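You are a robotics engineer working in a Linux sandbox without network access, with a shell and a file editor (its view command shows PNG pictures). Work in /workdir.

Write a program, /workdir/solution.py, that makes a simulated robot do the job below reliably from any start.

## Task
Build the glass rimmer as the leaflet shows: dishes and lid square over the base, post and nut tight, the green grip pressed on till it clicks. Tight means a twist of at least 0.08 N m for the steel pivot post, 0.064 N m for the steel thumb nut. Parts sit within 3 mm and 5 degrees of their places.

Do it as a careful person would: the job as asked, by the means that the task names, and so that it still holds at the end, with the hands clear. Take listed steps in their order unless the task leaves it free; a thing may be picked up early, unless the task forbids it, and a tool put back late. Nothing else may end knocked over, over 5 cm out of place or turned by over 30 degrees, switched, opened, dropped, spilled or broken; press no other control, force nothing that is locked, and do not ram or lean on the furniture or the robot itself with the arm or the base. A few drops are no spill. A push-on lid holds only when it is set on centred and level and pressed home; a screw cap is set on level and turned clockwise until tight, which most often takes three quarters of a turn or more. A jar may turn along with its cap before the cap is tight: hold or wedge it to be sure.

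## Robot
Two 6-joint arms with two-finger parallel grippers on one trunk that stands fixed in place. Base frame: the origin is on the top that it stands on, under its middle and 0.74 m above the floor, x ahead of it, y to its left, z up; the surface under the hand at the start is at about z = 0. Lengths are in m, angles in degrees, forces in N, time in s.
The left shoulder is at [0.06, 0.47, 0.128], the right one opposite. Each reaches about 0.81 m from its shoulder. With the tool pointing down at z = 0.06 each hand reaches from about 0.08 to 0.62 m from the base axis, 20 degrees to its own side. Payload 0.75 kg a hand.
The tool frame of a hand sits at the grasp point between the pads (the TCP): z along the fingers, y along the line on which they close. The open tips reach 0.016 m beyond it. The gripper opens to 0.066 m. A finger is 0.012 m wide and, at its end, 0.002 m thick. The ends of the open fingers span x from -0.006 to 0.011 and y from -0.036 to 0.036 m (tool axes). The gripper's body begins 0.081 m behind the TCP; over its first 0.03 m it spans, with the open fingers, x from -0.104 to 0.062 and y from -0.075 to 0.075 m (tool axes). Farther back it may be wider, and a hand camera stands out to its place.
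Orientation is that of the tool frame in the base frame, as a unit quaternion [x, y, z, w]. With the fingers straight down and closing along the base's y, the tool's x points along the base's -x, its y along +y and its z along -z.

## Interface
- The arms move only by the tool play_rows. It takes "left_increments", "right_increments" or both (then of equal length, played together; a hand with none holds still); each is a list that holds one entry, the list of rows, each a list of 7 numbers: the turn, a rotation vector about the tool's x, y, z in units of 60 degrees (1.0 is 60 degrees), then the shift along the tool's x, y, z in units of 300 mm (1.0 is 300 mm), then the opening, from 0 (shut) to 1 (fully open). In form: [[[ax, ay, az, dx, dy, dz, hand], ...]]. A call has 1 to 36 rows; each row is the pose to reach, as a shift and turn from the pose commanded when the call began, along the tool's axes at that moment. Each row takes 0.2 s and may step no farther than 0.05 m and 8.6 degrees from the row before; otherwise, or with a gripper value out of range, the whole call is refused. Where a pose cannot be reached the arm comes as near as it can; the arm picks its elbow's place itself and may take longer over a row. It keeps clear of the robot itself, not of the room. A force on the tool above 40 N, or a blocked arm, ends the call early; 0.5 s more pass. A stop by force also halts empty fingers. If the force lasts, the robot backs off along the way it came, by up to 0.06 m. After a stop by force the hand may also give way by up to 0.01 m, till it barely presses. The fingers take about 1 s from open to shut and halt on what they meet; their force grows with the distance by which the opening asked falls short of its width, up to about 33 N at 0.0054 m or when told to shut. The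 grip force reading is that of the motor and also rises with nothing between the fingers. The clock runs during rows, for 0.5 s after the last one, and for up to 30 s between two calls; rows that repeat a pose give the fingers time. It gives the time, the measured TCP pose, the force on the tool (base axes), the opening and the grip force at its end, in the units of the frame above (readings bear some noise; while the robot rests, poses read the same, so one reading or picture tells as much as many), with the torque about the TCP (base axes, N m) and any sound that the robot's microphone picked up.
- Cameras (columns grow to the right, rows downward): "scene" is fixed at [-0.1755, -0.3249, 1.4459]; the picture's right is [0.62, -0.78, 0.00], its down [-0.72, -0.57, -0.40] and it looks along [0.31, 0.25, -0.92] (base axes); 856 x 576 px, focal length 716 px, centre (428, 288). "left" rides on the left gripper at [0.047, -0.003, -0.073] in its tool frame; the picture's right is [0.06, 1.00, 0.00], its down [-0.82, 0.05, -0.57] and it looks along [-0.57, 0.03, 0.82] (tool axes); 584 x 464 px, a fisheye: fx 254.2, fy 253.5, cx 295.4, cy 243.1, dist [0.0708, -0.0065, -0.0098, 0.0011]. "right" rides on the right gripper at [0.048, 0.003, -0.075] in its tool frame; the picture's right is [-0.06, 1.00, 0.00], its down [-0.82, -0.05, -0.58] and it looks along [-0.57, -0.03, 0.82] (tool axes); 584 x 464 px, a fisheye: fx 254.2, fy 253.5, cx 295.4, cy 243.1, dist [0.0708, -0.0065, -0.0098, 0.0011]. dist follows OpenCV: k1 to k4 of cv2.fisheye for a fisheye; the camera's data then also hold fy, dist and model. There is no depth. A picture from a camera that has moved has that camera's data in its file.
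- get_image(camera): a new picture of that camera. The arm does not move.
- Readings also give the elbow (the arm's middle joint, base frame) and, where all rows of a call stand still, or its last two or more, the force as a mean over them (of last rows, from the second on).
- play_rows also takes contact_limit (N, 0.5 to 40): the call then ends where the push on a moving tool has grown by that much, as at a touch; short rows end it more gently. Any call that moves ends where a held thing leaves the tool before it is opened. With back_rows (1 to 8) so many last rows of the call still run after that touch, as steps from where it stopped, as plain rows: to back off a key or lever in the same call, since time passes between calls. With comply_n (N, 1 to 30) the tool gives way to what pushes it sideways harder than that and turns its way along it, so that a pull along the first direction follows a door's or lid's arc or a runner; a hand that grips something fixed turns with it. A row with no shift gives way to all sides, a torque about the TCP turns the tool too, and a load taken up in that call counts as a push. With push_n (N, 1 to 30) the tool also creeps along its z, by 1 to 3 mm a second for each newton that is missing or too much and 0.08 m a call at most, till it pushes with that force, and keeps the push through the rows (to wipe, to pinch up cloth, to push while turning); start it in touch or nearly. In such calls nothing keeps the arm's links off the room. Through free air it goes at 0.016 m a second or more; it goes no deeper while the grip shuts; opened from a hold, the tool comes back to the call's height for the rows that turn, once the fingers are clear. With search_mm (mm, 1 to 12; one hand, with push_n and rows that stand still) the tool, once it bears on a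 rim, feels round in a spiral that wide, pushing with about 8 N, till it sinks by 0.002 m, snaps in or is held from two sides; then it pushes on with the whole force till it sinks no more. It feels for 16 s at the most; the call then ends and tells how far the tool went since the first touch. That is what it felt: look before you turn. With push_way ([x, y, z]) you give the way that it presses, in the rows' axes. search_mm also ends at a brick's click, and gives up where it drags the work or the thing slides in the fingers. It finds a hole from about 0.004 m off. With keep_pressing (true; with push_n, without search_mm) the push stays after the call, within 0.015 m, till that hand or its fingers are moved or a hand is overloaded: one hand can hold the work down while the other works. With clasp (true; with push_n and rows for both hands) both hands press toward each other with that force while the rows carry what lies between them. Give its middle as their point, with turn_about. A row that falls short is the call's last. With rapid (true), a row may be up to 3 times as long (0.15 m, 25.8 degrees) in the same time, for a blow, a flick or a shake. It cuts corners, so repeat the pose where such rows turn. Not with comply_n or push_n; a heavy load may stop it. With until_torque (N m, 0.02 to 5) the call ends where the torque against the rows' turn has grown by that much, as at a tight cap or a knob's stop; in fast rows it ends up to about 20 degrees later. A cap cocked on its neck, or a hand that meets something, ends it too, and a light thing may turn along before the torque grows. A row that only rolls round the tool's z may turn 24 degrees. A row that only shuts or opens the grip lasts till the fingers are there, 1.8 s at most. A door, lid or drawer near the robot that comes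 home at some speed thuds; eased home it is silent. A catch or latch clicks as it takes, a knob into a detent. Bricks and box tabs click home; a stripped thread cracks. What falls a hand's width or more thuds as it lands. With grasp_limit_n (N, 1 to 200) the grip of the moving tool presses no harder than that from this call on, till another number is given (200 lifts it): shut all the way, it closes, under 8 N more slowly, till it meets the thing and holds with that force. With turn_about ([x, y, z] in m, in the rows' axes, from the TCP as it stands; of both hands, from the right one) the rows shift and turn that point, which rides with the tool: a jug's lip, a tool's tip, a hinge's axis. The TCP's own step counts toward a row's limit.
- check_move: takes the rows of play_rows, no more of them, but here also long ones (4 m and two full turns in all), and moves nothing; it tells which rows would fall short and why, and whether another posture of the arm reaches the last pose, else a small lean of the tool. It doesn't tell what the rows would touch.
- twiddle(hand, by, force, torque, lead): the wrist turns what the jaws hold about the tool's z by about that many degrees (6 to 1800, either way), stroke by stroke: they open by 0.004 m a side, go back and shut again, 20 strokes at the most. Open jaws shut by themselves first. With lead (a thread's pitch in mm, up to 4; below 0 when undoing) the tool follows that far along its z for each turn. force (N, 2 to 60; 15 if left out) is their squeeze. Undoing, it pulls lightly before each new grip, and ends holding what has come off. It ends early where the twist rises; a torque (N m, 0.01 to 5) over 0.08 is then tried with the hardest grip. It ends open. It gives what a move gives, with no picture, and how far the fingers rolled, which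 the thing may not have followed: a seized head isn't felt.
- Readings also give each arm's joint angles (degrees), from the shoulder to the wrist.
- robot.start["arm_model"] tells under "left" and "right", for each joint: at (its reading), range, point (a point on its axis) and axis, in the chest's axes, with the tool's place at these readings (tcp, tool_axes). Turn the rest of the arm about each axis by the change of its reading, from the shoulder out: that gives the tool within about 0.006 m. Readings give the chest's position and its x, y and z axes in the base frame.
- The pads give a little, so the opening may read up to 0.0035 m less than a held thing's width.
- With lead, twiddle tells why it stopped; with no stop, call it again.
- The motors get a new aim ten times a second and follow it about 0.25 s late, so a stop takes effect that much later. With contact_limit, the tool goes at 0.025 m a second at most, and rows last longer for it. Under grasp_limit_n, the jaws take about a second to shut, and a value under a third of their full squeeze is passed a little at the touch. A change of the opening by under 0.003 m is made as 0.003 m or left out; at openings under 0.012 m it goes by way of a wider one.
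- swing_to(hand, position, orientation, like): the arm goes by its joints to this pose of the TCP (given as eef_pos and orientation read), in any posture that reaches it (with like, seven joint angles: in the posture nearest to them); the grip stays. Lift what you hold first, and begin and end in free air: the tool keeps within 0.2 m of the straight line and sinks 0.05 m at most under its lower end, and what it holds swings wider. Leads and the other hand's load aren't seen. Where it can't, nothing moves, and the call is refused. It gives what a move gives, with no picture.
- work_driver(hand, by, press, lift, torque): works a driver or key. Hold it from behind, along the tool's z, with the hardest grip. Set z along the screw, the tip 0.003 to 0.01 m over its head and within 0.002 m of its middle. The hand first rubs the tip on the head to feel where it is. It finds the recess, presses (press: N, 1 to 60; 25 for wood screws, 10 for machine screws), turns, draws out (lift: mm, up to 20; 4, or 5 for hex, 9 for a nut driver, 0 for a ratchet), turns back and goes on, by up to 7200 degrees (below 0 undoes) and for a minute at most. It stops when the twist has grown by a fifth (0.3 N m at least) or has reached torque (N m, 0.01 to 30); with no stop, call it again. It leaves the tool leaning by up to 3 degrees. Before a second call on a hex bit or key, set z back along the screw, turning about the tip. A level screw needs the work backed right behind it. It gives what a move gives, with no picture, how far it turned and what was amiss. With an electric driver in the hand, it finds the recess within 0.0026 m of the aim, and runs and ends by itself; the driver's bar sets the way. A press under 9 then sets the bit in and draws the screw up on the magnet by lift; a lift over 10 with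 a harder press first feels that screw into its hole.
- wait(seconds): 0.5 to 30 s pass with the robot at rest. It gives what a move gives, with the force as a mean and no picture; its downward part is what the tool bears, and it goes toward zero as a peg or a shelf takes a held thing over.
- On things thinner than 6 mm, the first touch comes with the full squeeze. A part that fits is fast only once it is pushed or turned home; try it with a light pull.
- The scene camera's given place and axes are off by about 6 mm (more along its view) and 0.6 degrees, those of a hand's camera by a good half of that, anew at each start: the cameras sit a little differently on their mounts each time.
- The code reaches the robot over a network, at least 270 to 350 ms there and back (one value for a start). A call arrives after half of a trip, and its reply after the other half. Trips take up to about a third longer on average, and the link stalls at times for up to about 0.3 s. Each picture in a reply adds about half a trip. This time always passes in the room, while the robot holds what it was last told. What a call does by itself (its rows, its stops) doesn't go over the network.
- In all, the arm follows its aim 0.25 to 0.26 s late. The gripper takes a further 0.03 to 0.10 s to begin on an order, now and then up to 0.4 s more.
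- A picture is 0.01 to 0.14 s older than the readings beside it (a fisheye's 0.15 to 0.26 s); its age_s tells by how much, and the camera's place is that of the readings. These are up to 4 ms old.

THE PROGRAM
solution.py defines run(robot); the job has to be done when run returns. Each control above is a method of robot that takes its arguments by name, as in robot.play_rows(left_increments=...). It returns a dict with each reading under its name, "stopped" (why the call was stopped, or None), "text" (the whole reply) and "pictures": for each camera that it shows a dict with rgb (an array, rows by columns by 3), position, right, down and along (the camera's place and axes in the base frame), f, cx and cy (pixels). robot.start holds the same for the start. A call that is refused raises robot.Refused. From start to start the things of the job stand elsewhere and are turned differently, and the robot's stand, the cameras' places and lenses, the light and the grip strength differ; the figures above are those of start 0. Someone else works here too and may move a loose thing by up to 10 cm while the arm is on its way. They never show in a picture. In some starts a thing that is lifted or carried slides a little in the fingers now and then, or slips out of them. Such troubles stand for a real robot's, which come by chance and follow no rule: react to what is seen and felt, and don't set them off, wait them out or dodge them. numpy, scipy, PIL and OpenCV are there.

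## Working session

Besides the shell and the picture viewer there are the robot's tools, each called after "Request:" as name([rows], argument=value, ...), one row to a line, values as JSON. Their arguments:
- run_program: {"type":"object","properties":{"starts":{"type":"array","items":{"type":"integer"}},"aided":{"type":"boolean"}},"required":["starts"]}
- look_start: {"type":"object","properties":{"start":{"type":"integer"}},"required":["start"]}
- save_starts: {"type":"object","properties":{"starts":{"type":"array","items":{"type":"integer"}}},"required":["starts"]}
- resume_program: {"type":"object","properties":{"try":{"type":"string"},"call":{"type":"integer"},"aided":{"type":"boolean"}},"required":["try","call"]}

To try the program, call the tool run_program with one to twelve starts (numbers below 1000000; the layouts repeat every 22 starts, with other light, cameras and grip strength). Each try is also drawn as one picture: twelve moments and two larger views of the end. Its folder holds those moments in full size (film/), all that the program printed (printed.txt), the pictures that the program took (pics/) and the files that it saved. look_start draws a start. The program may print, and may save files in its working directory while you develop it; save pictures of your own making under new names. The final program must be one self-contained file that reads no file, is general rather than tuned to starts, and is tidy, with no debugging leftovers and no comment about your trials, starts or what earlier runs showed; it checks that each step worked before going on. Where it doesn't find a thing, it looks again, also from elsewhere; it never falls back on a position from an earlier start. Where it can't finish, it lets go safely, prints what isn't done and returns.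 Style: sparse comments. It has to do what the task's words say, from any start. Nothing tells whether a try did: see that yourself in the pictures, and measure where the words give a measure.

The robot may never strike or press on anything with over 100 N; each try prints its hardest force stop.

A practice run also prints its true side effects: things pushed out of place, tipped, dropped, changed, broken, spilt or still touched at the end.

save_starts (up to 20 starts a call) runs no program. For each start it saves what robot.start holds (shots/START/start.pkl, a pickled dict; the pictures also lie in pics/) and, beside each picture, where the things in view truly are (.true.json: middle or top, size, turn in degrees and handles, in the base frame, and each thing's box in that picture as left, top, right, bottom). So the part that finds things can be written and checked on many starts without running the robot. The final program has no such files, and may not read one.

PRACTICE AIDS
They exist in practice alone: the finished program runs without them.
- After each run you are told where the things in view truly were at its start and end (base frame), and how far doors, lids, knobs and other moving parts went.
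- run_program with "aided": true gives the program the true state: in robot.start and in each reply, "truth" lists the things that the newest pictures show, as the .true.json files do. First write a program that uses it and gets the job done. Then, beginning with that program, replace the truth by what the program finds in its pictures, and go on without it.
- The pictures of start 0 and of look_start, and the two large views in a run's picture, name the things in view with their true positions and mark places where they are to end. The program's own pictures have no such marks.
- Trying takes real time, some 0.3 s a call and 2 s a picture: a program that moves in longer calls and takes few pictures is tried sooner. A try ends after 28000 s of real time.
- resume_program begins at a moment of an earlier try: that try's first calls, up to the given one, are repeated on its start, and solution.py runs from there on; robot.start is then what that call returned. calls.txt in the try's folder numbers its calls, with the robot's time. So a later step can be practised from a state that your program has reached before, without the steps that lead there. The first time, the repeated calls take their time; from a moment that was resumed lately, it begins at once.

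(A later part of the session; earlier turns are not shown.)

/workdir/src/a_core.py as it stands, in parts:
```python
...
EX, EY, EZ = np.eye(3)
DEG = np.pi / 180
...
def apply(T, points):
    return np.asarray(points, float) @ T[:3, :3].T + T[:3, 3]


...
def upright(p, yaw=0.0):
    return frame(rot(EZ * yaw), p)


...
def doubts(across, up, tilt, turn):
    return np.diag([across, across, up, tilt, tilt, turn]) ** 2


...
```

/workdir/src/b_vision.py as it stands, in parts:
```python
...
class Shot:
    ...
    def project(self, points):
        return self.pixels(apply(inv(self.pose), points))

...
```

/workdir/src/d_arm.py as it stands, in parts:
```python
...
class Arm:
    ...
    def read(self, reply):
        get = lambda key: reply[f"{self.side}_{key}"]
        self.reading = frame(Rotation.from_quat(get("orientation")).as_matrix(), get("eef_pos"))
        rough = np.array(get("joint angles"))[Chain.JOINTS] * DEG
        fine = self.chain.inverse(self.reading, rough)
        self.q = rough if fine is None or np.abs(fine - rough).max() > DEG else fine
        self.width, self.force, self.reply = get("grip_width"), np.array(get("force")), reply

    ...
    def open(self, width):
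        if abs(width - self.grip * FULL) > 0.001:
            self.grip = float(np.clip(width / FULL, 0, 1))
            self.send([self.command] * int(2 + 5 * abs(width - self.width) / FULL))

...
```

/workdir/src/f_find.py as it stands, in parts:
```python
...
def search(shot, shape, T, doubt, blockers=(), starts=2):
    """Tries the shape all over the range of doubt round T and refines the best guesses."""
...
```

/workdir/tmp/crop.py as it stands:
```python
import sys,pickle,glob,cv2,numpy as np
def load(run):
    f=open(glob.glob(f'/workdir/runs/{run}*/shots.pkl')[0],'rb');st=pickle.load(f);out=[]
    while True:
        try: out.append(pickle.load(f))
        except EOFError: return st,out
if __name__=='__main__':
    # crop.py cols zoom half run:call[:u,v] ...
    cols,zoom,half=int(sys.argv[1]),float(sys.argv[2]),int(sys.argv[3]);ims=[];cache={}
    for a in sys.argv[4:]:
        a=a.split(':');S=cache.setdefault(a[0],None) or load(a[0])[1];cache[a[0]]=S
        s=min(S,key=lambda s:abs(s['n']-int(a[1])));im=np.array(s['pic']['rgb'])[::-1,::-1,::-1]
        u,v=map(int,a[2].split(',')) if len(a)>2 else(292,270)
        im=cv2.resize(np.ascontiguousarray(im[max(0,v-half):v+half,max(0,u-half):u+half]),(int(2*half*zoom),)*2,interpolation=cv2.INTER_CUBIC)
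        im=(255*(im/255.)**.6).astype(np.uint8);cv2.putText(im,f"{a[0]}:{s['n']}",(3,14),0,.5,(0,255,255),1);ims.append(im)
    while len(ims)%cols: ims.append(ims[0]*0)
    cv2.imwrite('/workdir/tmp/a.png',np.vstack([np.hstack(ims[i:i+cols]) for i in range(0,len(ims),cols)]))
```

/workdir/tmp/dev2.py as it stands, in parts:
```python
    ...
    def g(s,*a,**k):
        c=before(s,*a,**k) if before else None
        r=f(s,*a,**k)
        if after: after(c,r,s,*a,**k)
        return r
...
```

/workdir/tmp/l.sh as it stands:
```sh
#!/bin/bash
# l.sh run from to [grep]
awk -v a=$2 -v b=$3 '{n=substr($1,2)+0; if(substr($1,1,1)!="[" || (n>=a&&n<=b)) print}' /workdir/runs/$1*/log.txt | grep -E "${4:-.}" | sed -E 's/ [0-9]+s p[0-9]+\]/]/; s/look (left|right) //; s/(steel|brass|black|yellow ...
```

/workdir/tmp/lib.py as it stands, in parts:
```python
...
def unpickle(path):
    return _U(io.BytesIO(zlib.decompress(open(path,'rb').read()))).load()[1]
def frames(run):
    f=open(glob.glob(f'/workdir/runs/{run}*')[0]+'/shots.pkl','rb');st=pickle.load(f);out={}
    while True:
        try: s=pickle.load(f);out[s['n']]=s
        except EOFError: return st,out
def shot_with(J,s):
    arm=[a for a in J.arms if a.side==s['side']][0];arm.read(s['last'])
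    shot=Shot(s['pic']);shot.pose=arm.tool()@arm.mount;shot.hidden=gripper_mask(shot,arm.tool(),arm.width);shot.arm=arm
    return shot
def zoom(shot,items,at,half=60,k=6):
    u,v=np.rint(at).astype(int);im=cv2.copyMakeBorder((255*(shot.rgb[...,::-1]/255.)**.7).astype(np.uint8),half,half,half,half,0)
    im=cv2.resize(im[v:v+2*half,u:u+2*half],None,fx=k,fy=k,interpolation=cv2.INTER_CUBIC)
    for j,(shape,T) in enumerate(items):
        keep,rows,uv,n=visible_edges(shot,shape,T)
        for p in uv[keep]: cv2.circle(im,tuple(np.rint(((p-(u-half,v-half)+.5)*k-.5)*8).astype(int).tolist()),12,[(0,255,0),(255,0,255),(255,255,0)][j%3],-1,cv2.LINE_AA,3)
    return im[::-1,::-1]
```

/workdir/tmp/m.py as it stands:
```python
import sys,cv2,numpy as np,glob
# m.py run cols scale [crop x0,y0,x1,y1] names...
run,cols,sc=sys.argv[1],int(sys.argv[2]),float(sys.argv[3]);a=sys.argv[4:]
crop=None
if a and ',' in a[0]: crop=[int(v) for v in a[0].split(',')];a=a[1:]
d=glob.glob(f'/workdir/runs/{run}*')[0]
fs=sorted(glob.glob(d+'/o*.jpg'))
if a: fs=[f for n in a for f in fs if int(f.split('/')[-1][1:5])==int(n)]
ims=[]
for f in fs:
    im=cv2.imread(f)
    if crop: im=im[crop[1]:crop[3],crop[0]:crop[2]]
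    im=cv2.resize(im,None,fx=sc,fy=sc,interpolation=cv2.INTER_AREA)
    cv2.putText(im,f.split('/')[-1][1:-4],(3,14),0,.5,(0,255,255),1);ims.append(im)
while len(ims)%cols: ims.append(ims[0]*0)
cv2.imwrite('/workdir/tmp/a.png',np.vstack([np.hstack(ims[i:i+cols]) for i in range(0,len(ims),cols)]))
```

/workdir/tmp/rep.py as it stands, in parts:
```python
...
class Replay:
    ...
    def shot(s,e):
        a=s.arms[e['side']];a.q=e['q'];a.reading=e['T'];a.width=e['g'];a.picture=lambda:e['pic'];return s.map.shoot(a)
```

```bash
cd /workdir; W=175 tmp/l.sh 029 0 1000 'FIT|FIX|TROUB|THERE|MATE|push|let go|>|TAKE' | head -90;  W=175 tmp/l.sh 029 690 1000 'skews|rolls' | cut -c1-150 | awk 'NR%2==0 || /rolls/' | head -70
```

```text
[366] FIT spacer cpu 1
[371] TAKE left spacer direct yaw 89 lean 0 [33 18 107 -3 55 121.]
[390] MATE spacer 0.1145
[393] push [-0.5 -0.2 -1.3][-0.1 0 0.1][0.1 -4 2.7] 104.2
[393] MATE spacer 0.1
[398] push [0.5 -0 0.5][-0.3 -0.2 0.1][0.8 -1 3.3] 91.5
[399] push [-0.2 -0.2 2.4][-0.2 -0.1 0.3][0.3 -2 3 ] 43.4
[401] push [0.6 0.2 1.1][-0.2 -0.1 -0.1][0.2 -2 3.6] 36.1
[402] let go
[402] FIX spacer [0.6 0.2 0.1] TRUE [189 -8 36.] yaw 113.0 0 base [270 -4 0.] yaw -177.0 0
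[404] FIT pink dish cpu 5
[407] TAKE left pink dish direct yaw 90 lean 0 [23 17 108 -3 54 113.]
[422] MATE pink dish 0.1145
[428] push [0.5 0.1 -0.9][0.2 -0.1 0.1][0.3 -3.1 1.7] 104.6
[428] MATE pink dish 0.1
[431] push [0.7 0.2 0.6][0.3 -0.4 -0.2][0.4 -1.7 4 ] 91.5
[432] push [-0.2 0.3 -0.5][0.1 -0.2 0.3][-0.7 -0.7 2.4] 52.5
[434] push [-0.4 0.7 0.8][-0.1 -0.1 0.5][-0.7 -3.3 4.3] 47.8
[435] let go
[435] FIX pink dish [-0.4 0.7 -0.2] skew 0.5 TRUE [270 -3 48.] yaw -177.0 0 base [270 -4 0.] yaw -177.0 0
[437] FIT spacer cpu 9
[440] TAKE left spacer direct yaw -154 lean 0 [30 32 83 -3 64 -126.]
[456] MATE spacer 0.1145
[459] push [0.3 0.5 1.7][0.1 -0.1 0.1][0.7 -1.4 4 ] 107.2
[459] MATE spacer 0.1
[467] push [-0.3 0.1 1.8][-0.3 0.2 0.2][-0.4 -3 2.9] 92.8
[468] push [0.4 -0.1 1.1][-0.2 -0.2 0.1][1.7 -1.2 3.8] 64.1
[470] push [-0.2 -0.6 0.9][-0.1 0.2 -0 ][-0.1 -1.1 5.9] 57.9
[471] let go
[471] FIX spacer [-0.2 -0.6 -0.1] TRUE [188 -8 58.] yaw -44.0 0 base [270 -4 0.] yaw -177.0 0
[473] FIT red dish cpu 13
[489] TAKE left red dish direct yaw -78 lean 2 [18 -13 147 -6 45 -60.]
[506] MATE red dish 0.1145
[509] push [0.7 0.4 -0.1][0.4 -0.5 0.6][0.9 -2.3 2.5] 105.4
[509] MATE red dish 0.1
[522] push [0.2 0.7 1.4][-0 -0.1 0.2][1.2 -8 2.6] 92.4
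[523] push [0.3 0.8 4 ][-0 -0.1 0.1][0.9 -1.4 3.3] 79.0
[525] push [0.1 1.1 4.3][-0.2 -0.3 -0.2][1.2 -1.8 3 ] 73.3
[526] let go
[526] FIX red dish [0.2 1.1 3.3] skew -0.2 TRUE [270 -3 70.] yaw -177.0 0 base [270 -4 0.] yaw -177.0 0
[528] FIT spacer cpu 27
[532] TAKE left spacer direct yaw -168 lean 0 [48 17 108 -4 54 -121.]
[548] MATE spacer 0.1145
[551] push [-0.2 1.6 -4.3][0.5 -0.1 -0.1][-2 7.8 -1.1] 101.2
[551] MATE spacer 0.1
[558] push [-0.5 0.1 -3 ][0.3 -0.2 0.1][0.6 -1 2.3] 88.0
[559] push [-0.2 -0.5 1.5][0.1 -0.4 0.1][1.4 -7.5 1.7] 86.5
[561] push [-0.1 -0.2 1.8][0 -0.4 -0.1][-0.6 -2.6 9.1] 80.8
[562] let go
[562] FIX spacer [0 -0.2 0.8] TRUE [189 -7 80.] yaw 179.0 0 base [270 -4 0.] yaw -177.0 0
[564] FIT lid cpu 32
[569] TAKE right lid direct yaw -16 lean 1 [42 20 103 -4 57 62.]
[584] MATE lid 0.1145
[588] push [0.1 -0.5 -0.9][-0.4 -0.2 -0.1][0.5 0.3 2.7] 104.6
[588] MATE lid 0.1
[591] push [-0.4 -0.4 3.1][-0.1 -0.1 -0.2][0.9 2.9 9 ] 94.1
[593] push [-0.6 -0.4 3 ][-0 -0.1 -0.1][-0.7 4.8 8.2] 94.0
[594] let go
[594] FIX lid [-0.6 -0.4 2 ] skew -0.1 TRUE [270 -4 92.] yaw -177.0 0 base [270 -4 0.] yaw -177.0 0
[596] FIT nut cpu 37
[600] TAKE left nut direct yaw -166 lean 0 [39 22 99 -3 58 -128.]
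[618] MATE nut 0.1145
[629] push [0.9 0.6 0.9][-0.1 -0.7 -0 ][-0.7 1 0.9] 106.3
[630] let go
[630] FIX nut [1.1 0.6 0 ] TRUE [188 -7 108.] yaw 169.0 0 base [270 -4 0.] yaw -178.0 0
[801] FIX nut [-0 0.4 -1.8] TRUE [180 9 101.] yaw 157.0 0 base [260 -3 0.] yaw 171.0 0
[802] FIT grip cpu 51
[807] TAKE right grip direct yaw 12 lean 10 [13 -19 151 -4 57 6.]
[832] > play_rows {'push_n': 18, 'search_': 3, 'push_way': [-0.3013966718818816, -0.006392324576345024, 0.9534774240802101]} the right tool went since the first touch: [0.0008
[833] > swing_to {'hand': 'right', 'position': [0.2628, 0.0047, 0.1271], 'orientation': [0.123, 0.986, 0.016, -0.114], 'like': [61.9, 36.1, 0.0, 56.5, 12.9, 90.5, 75.8]} 
[834] > play_rows {'push_n': 30, 'search_': 1, 'push_way': [-0.2956262857210442, -0.03678265274920683, 0.954595280388099]} the right tool went since the first touch: [0.0, 0.0
[835] > swing_to {'hand': 'right', 'position': [0.2627, 0.0047, 0.1267], 'orientation': [0.126, 0.985, 0.023, -0.117], 'like': [61.7, 35.5, 0.0, 57.7, 13.5, 89.3, 75.8]} 
[842] > play_rows {'push_n': 18, 'search_': 3, 'push_way': [-0.30840581973861, -0.006984307873132277, 0.9512292490942936]} the right tool went since the first touch: [-0.0005,
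[843] > swing_to {'hand': 'right', 'position': [0.2623, 0.0018, 0.1266], 'orientation': [0.113, 0.986, 0.027, -0.121], 'like': [61.4, 34.7, 0.0, 59.1, 14.1, 88.6, 73.7]} 
[844] > play_rows {'push_n': 30, 'search_': 1, 'push_way': [-0.3056984318961562, -0.06232328599190989, 0.9500864655022443]} the right tool went since the first touch: [0.0, 0.
[845] > swing_to {'hand': 'right', 'position': [0.2623, 0.0019, 0.1263], 'orientation': [0.119, 0.985, 0.032, -0.122], 'like': [61.2, 34.3, 0.0, 60.0, 14.5, 87.7, 74.1]} 
[850] > play_rows {'push_n': 18, 'search_': 3, 'push_way': [-0.2951611522959588, -0.0013142979475000219, 0.9554465867065066]} the right tool went since the first touch: [-0.00
[851] > play_rows {'push_n': 30, 'search_': 1, 'push_way': [-0.2932974729064308, -0.021892137318432047, 0.955770547763838]} the right tool went since the first touch: [0.0, 0.
[852] > swing_to {'hand': 'right', 'position': [0.2629, 0.0079, 0.1268], 'orientation': [0.116, 0.986, 0.023, -0.115], 'like': [61.9, 36.3, 0.0, 56.2, 13.3, 89.9, 75.0]} 
[869] > play_rows {'push_n': 18, 'search_': 3, 'push_way': [-0.30258628214338706, -0.010157095288786224, 0.9530678828293105]} the right tool went since the first touch: [-0.00
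[870] > play_rows {'push_n': 30, 'search_': 1, 'push_way': [-0.2995394276930857, -0.06594881667784899, 0.9518019224178355]} the right tool went since the first touch: [0.0, 0.
[871] > swing_to {'hand': 'right', 'position': [0.2628, 0.0083, 0.1265], 'orientation': [0.085, 0.988, 0.044, -0.12], 'like': [61.4, 35.0, 0.0, 58.8, 14.7, 87.2, 70.3]} 
[902] > play_rows {'push_n': 18, 'search_': 3, 'push_way': [-0.30724941448776294, -0.01464989282440554, 0.9515162596764848]} the right tool went since the first touch: [-0.001
[903] let go
[903] FIX grip [-0.6 1.4 1.8] TRUE [261 5 108.] yaw 136.0 0 base [261 -3 0.] yaw 171.0 0
[696] see base 0.58 s0.95 55 0 0 69 0 65 0 65 0 62 70 d [0.1 0.2 -0 ] err [3.4 0.3 0.1] yaw 0.5 skews 0.4 0.9 0.4 0.0
[705] rolls 11 8 13 7 9 13
[709] see base 0.59 s0.95 54 0 0 69 0 0 0 63 0 64 71 d [-0.9 0.8 -0 ] err [3.5 0.5 0.1] yaw 0.2 skews 0.4 0.9 0.5 0.0
[722] rolls 11 9 13 10 14 13
[735] see base 0.59 s0.96 53 0 0 69 0 0 0 65 0 65 72 d [-0 0.1 0 ] err [4.5 0.7 0.1] yaw -0.1 skews 0.4 0.9 0.5 0.1
[744] rolls 10 9 7 13 6 9
[749] see base 0.58 s0.95 53 0 0 70 0 0 0 0 0 62 68 d [-0.3 0.6 0 ] err [4.2 0.6 0.1] yaw -0.2 skews 0.4 0.9 0.5 0.1
[766] rolls 10 11 11 7 12 14
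[772] see base 0.59 s0.97 53 0 0 73 0 0 0 63 0 62 68 d [0.1 -0.1 -0 ] err [3.8 0.6 0.1] yaw -0.2 skews 0.4 0.9 0.5 0.1
[781] rolls 11 7 9 8 6 16
[783] see base 0.58 s0.96 58 0 0 64 0 0 0 0 0 64 68 d [-1.4 0.1 0 ] err [4.5 0.4 0.1] yaw 0.3 skews 0.4 0.9 0.5 0.1
[801] see base 0.56 s0.87 59 0 0 69 0 0 0 59 0 66 69 d [-0.9 -2 0 ] err [5.9 0.2 0.1] yaw 1.6 skews 0.4 0.9 0.5 0.2
[801] rolls 18 *26 *30 *23 *25 *19 *22 *34 *33 *20
[822] see base 0.66 s0.83 0 0 0 0 0 0 0 66 0 77 74 d [-2.1 -2.2 0 ] err [3.7 -2 0.1] yaw -0.2 skews 0.5 0.9 0.4 1.2
[839] see base 0.60 s0.77 0 0 0 0 0 0 0 0 0 79 57 d [0.4 -0.1 0 ] err [3.8 -1.8 0.1] yaw -0.2 skews 0.5 0.9 0.3 1.7
[849] see base 0.63 s0.76 0 0 0 0 0 0 0 0 0 77 60 d [0.2 0.1 0 ] err [3.3 -1.8 0.1] yaw -0.2 skews 0.5 0.9 0.3 1.1
[868] see base 0.60 s0.77 0 0 0 0 0 0 0 0 0 75 67 d [-0.1 -0 -0 ] err [3.6 0.2 0.1] yaw 1.4 skews 0.5 0.9 0.5 1.2
[883] see base 0.61 s0.75 0 0 0 0 0 0 0 0 0 73 67 d [-0 -0.1 -0 ] err [4 1.5 0.1] yaw 2.4 skews 0.5 0.9 0.6 1.9
[901] see base 0.61 s0.75 0 0 0 0 0 0 0 0 0 72 69 d [-0.1 0 -0 ] err [3.9 1.5 0.1] yaw 2.4 skews 0.5 0.9 0.6 2.0
```

```bash
cd /workdir && awk '{n=substr($1,2)+0; if(n>=802) print}' runs/029_start12/log.txt | sed -E "s/'push_way': \[[^]]*\]//; s/\{'hand.*\}//" | cut -c1-230 | grep -v settle; grep -E "^(83[0-9]|84[0-6]) " runs/029_start12/poses.txt | cut -c1-190;  python tmp/m.py 029 3 0.42 806 811 822 839 849 904
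```

```text
[802 1457s p98] == checkpoint grip
[802 1457s p98] FIT green grip cpu 51
[802 1457s p98] INSPECT green grip
[807 1467s p99]  NOTE green grip 0.72 [ 196. -445.    9.] err [-4.9 -1.9  0.5]
[807 1467s p99] TAKE right green grip direct yaw 12 lean 10 [ 13. -19. 151.  -4.  57.   6.]
[810 1472s p100]   see green grip 0.72 s1.00   d [-0.2 -0.1  0.2] err [-5.1 -2.   0.7] 
[812 1475s p101]   see green grip 0.68 s1.00   d [-0.1  0.1  0. ] err [-5.2 -1.8  0.7] 
[814 1478s p102]   see green grip 0.62 s1.00   d [-0.1  0.2  0.1] err [-5.4 -1.6  0.8] 
[815 1480s p102]  width 0.0265 28.0
[816 1480s p103]   held green grip 0.69/0.76 s0.87 d [-2.2 -0.   1.3]mm [ 0.2 -7.6  0.3]deg err [-4.7 -0.7 -1. ] tilt 8/0
[818 1484s p104]   held green grip 0.75/0.75 s0.87 d [ 0.1  0.  -0.2]mm [-0.  -0.1 -0. ]deg err [-4.7 -0.3 -0.8] tilt 8/0
[822 1493s p105]   held green grip 0.53/0.67 s0.70 d [ 2.6 -0.  -3.5]mm [0.1 0.3 0.2]deg err [ 1.6 -2.   3.8] tilt 1/7
[822 1493s p105]   see black base 0.66 s0.83 0 0 0 0 0 0 0 66 0 77 74  d [-2.1 -2.2  0. ] err [ 3.7 -2.   0.1] yaw -0.2 skews 0.5 0.9 0.4 1.2
[831 1505s p106]   held green grip 0.69/0.68 s0.70 d [ 0.1 -0.  -0.2]mm [-0.  -0.1 -0. ]deg err [ 2.4 -0.5  3.8] tilt 0/8
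[831 1505s p106]   see black base 0.63 s0.76 0 0 0 0 0 0 0 0 0 76 69  d [-0.3  0.3 -0. ] err [ 3.4 -1.7  0.1] yaw -0.2 skews 0.5 0.9 0.4 1.3
[832 1524s p106]   > play_rows {'push_n': 18, 'search_mm': 3, } the right tool went since the first touch: [0.0008, 0.0028, -0.0019]
[833 1526s p106]   > swing_to  
[834 1542s p106]   > play_rows {'push_n': 30, 'search_mm': 1, } the right tool went since the first touch: [0.0, 0.0, -0.0004]
[835 1544s p106]   > swing_to  
[839 1549s p107]   held green grip 0.69/0.70 s0.70 d [-0.8  0.   0.4]mm [ 0.  -0.1  0. ]deg err [ 2.4 -0.9  3. ] tilt 0/3
[839 1549s p107]   see black base 0.60 s0.77 0 0 0 0 0 0 0 0 0 79 57  d [ 0.4 -0.1  0. ] err [ 3.8 -1.8  0.1] yaw -0.2 skews 0.5 0.9 0.3 1.7
[841 1552s p108]   held green grip 0.70/0.70 s0.70 d [-0.1  0.   0.1]mm [ 0.  -0.1  0. ]deg err [ 2.5 -1.2  2.5] tilt 0/3
[841 1552s p108]   see black base 0.62 s0.77 0 0 0 0 0 0 0 0 0 79 58  d [ 0.3 -0.   0. ] err [ 4.1 -1.8  0.1] yaw -0.2 skews 0.5 0.9 0.3 1.6
[842 1571s p108]   > play_rows {'push_n': 18, 'search_mm': 3, } the right tool went since the first touch: [-0.0005, -0.0021, -0.0004]
[843 1572s p108]   > swing_to  
[844 1589s p108]   > play_rows {'push_n': 30, 'search_mm': 1, } the right tool went since the first touch: [0.0, 0.0, -0.0004]
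[845 1590s p108]   > swing_to  
[849 1596s p109]   held green grip 0.71/0.71 s0.70 d [-0.1 -0.   0.1]mm [ 0. -0.  0.]deg err [ 2.3 -1.6  2. ] tilt 1/2
[849 1596s p109]   see black base 0.63 s0.76 0 0 0 0 0 0 0 0 0 77 60  d [0.2 0.1 0. ] err [ 3.3 -1.8  0.1] yaw -0.2 skews 0.5 0.9 0.3 1.1
[850 1602s p109]   > play_rows {'push_n': 18, 'search_mm': 3, } the right tool went since the first touch: [-0.0003, 0.0035, -0.0081] | stopped in row 10 (right hand): it sank and bears again, or is held from two sides; the comman
[851 1619s p109]   > play_rows {'push_n': 30, 'search_mm': 1, } the right tool went since the first touch: [0.0, 0.0, -0.0003]
[852 1620s p109]   > swing_to  
[859 1629s p110]   held green grip 0.72/0.72 s0.70 d [ 0.1 -0.  -0.2]mm [ 0. -0.  0.]deg err [ 2.6 -1.   2.4] tilt 0/4
[859 1629s p110]   see black base 0.63 s0.77 0 0 0 0 0 0 0 73 0 74 67  d [ 0.4  2.  -0. ] err [3.7 0.2 0.1] yaw 1.3 skews 0.5 0.9 0.5 1.1
[868 1641s p111]   held green grip 0.71/0.71 s0.69 d [ 0.   0.  -0.1]mm [ 0. -0.  0.]deg err [ 2.8 -2.7  0.9] tilt 0/3
[868 1641s p111]   see black base 0.60 s0.77 0 0 0 0 0 0 0 0 0 75 67  d [-0.1 -0.  -0. ] err [3.6 0.2 0.1] yaw 1.4 skews 0.5 0.9 0.5 1.2
[869 1648s p111]   > play_rows {'push_n': 18, 'search_mm': 3, } the right tool went since the first touch: [-0.0003, 0.001, -0.0078] | stopped in row 10 (right hand): it sank and bears again, or is held from two sides; the command
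[870 1666s p111]   > play_rows {'push_n': 30, 'search_mm': 1, } the right tool went since the first touch: [0.0, 0.0001, -0.0003]
[871 1667s p111]   > swing_to  
[874 1672s p112]   held green grip 0.70/0.70 s0.70 d [-0.1 -0.1 -0. ]mm [-0. -0.  0.]deg err [ 3.2 -2.4  1.7] tilt 0/3
[874 1672s p112]   see black base 0.63 s0.77 0 0 0 0 0 0 0 72 0 76 67  d [ 0.4  1.4 -0. ] err [4.  1.6 0.1] yaw 2.4 skews 0.5 0.9 0.6 1.8
[883 1685s p113]   held green grip 0.69/0.69 s0.70 d [ 0. -0. -0.]mm [ 0. -0.  0.]deg err [ 3.3 -3.6  1.1] tilt 0/3
[883 1685s p113]   see black base 0.61 s0.75 0 0 0 0 0 0 0 0 0 73 67  d [-0.  -0.1 -0. ] err [4.  1.5 0.1] yaw 2.4 skews 0.5 0.9 0.6 1.9
[892 1698s p114]   held green grip 0.71/0.71 s0.70 d [-0. -0.  0.]mm [ 0. -0.  0.]deg err [ 3.6 -3.2  1.7] tilt 0/3
[892 1698s p114]   see black base 0.61 s0.75 0 0 0 0 0 0 0 0 0 73 67  d [-0.  -0.1 -0. ] err [4.  1.5 0.1] yaw 2.4 skews 0.5 0.9 0.6 2.0
[901 1710s p115]   held green grip 0.70/0.70 s0.70 d [-0. -0. -0.]mm [ 0. -0.  0.]deg err [ 3.1 -3.2  1. ] tilt 0/3
[901 1710s p115]   see black base 0.61 s0.75 0 0 0 0 0 0 0 0 0 72 69  d [-0.1  0.  -0. ] err [3.9 1.5 0.1] yaw 2.4 skews 0.5 0.9 0.6 2.0
[902 1716s p115]   > play_rows {'push_n': 18, 'search_mm': 3, } the right tool went since the first touch: [-0.0012, -0.0008, -0.0095] | heard: snap | stopped in row 10 (right hand): it sank and bears again, or is held from two si
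[903 1718s p115]  let go
[903 1718s p115] FIX green grip [-0.6  1.4  1.8]  TRUE [261.   5. 108.] yaw 136.0 tilt 0 base [261.  -3.   0.] yaw 171.0 tilt 0
[904 1718s p116]   see black base 0.61 s0.80 0 0 0 0 0 0 0 0 0 75 62 78  d [-0.   1.1  0. ] err [3.9 2.6 0.1] yaw 2.8 skews 0.4 0.9 0.5 2.2
[907 1726s p116] BUILT ['base [261.  -3.   0.] yaw 171.0 tilt 0', 'post [180.  10.   8.] yaw -150.0 tilt 0', 'sponge [261.  -3.   8.] yaw 124.0 tilt 0', 'dish [261.  -3.  26.] yaw 172.0 tilt 0', 'spacer [180.   9.  36.] yaw 102.0 
830 r 2 [268.1  -4.3 138.8] z [-16.9   3.1] cmd [-2.8  0.6 12.1] dq [0.03, -0.21, 0.0, 0.01, 0.19, 0.08] lead [0.34, -1.51, 0.24, -0.08, -0.19, 0.41] F [ 7.  13.  -0.3] w 0.0265
836 r 5 [268.6  -4.5 134.7] z [-16.4   5. ] cmd [ 0.8  2.3 19.2] dq [0.05, 0.03, -0.92, -0.5, 1.49, 0.45] lead [-0.05, -1.5, -1.09, 0.27, 0.29, 0.37] F [-1.9 -4.1 -4.2] w 0.0265
837 r 8 [268.7  -5.  137.8] z [-17.4   3.3] cmd [-1.5  3.4  9. ] dq [-0.02, 1.67, -3.41, 0.04, 3.59, 0.14] lead [0.26, -0.28, -1.23, 0.23, 0.46, 0.23] F [ -6.8 -14.1  -3.2] w 0.0265
838 r 2 [268.6  -4.7 137.6] z [-17.5   3.2] cmd [-2.2  3.5  9.1] dq [0.0, 0.22, -0.33, 0.07, 0.27, -0.07] lead [0.35, -0.5, -0.91, 0.17, 0.19, 0.3] F [ -7.8 -13.4  -4.4] w 0.0265
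840 r 3 [268.6  -4.  139.3] z [-17.4   3.2] cmd [-1.7  2.1 16.7] dq [0.04, 0.03, -0.43, -0.06, 0.24, 0.11] lead [0.21, -1.59, -0.47, 0.23, -0.05, 0.19] F [ 1.1  1.9 -1.5] w 0.0265
846 r 6 [268.4  -5.5 140.3] z [-16.8   6.4] cmd [ 0.3  2.5 20.2] dq [-0.03, 0.02, -2.05, -0.25, 2.24, 0.64] lead [0.03, -1.56, -1.18, 0.24, 0.32, 0.44] F [-0.8 -1.4 -4.4] w 0.0265
```

View /workdir/tmp/a.png

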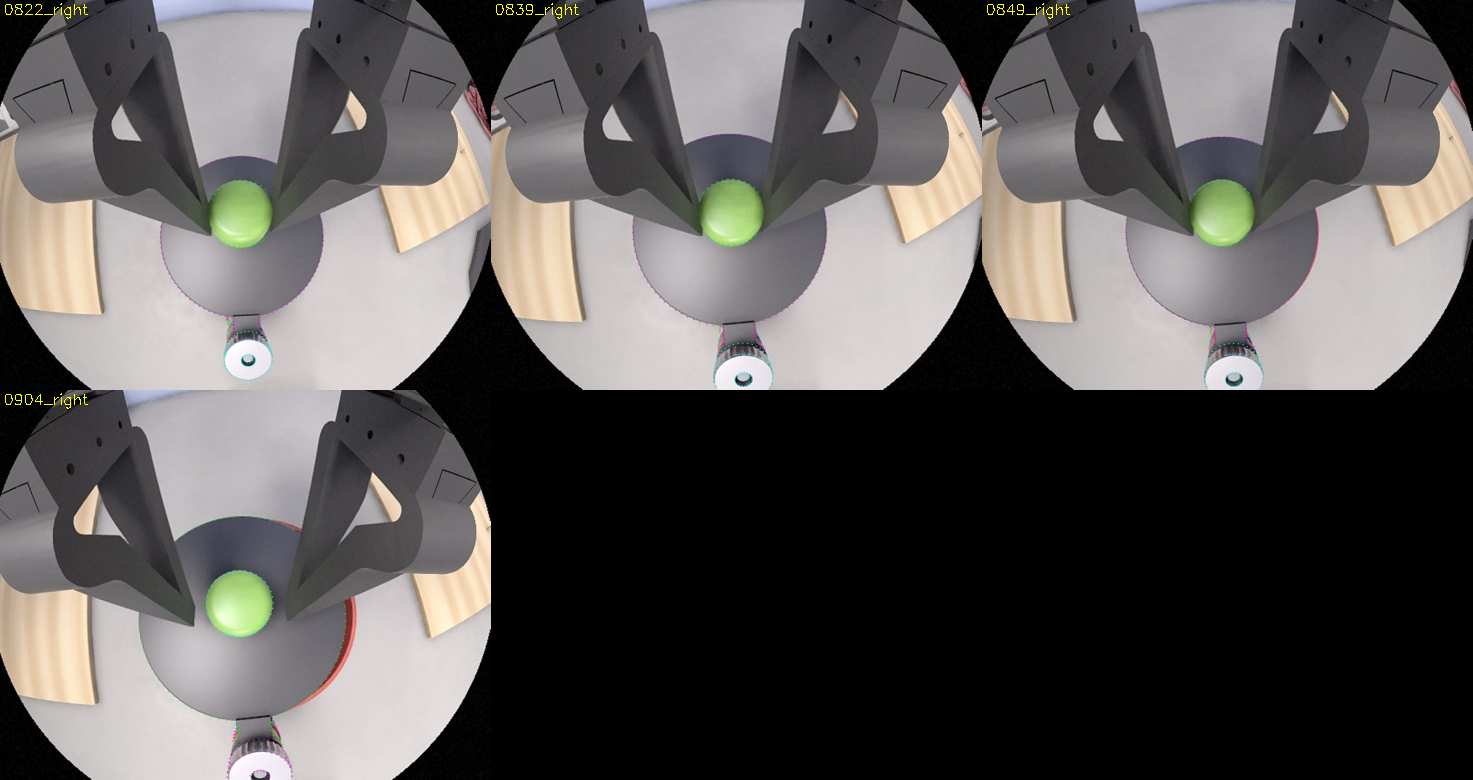

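```bash
cd /workdir && cat > tmp/t4.py <<'E'
exec(open('/workdir/tmp/lib.py').read())
J=unpickle('runs/029_start12/ck_grip_802.pkl');st,F=frames('029');g=J.parts[11];ims=[]
for n in (807,810,812,814,816,904):
    s=F[n];shot=shot_with(J,s);x=[t for t in s['truth'] if 'grip' in t['name']][0];print(x['size'])
    T=upright(np.array(x['centre'])-EZ*.01)
    f=search(shot,g.shape,T,doubts(.005,.003,.3*DEG,DEG));at=shot.project(apply(f.pose,[0,0,.01]))
    ims.append(zoom(shot,[(g.shape,f.pose)],at,56,4))
cv2.imwrite('tmp/a.png',np.vstack([np.hstack(ims[:3]),np.hstack(ims[3:])]))
E
python tmp/t4.py
```

```text
[0.028, 0.028, 0.02]
[0.028, 0.028, 0.02]
[0.028, 0.028, 0.02]
[0.028, 0.028, 0.02]
[0.028, 0.028, 0.02]
[0.028, 0.028, 0.02]
```

View /workdir/tmp/a.png

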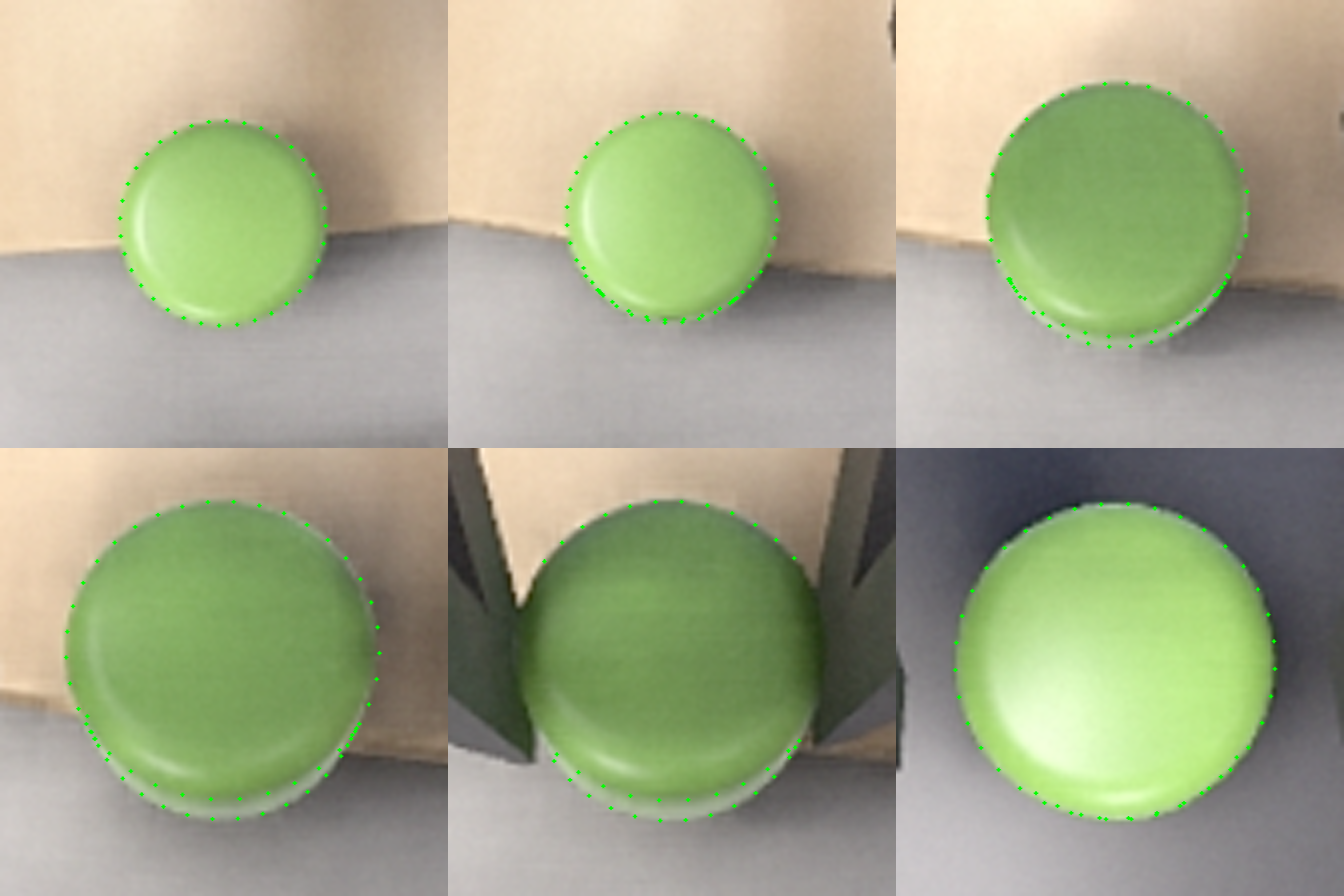

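```bash
cd /workdir && wc -l src/*.py && cat build.sh
```

```text
  151 src/a_core.py
  246 src/b_vision.py
  140 src/c_shapes.py
  201 src/d_arm.py
  104 src/e_map.py
  108 src/f_find.py
  212 src/g_plan.py
  244 src/h_hands.py
  352 src/i_job.py
    9 src/z_run.py
 1767 total
#!/bin/bash
# build.sh [checkpoint.pkl|-] [stop index]   (dev build);  build.sh final
cd /workdir
if [ "$1" = final ]; then cat src/*.py > solution.py; else
cat src/[a-y]*.py tmp/dev.py tmp/dev2.py > solution.py
if [ -n "$1" -a "$1" != - ]; then echo "RESUME='$(base64 -w0 $1)'" >> solution.py; else echo "RESUME=None" >> solution.py; fi
echo "STOP=${2:-0}" >> solution.py; fi
python -c "import solution" && echo built
```

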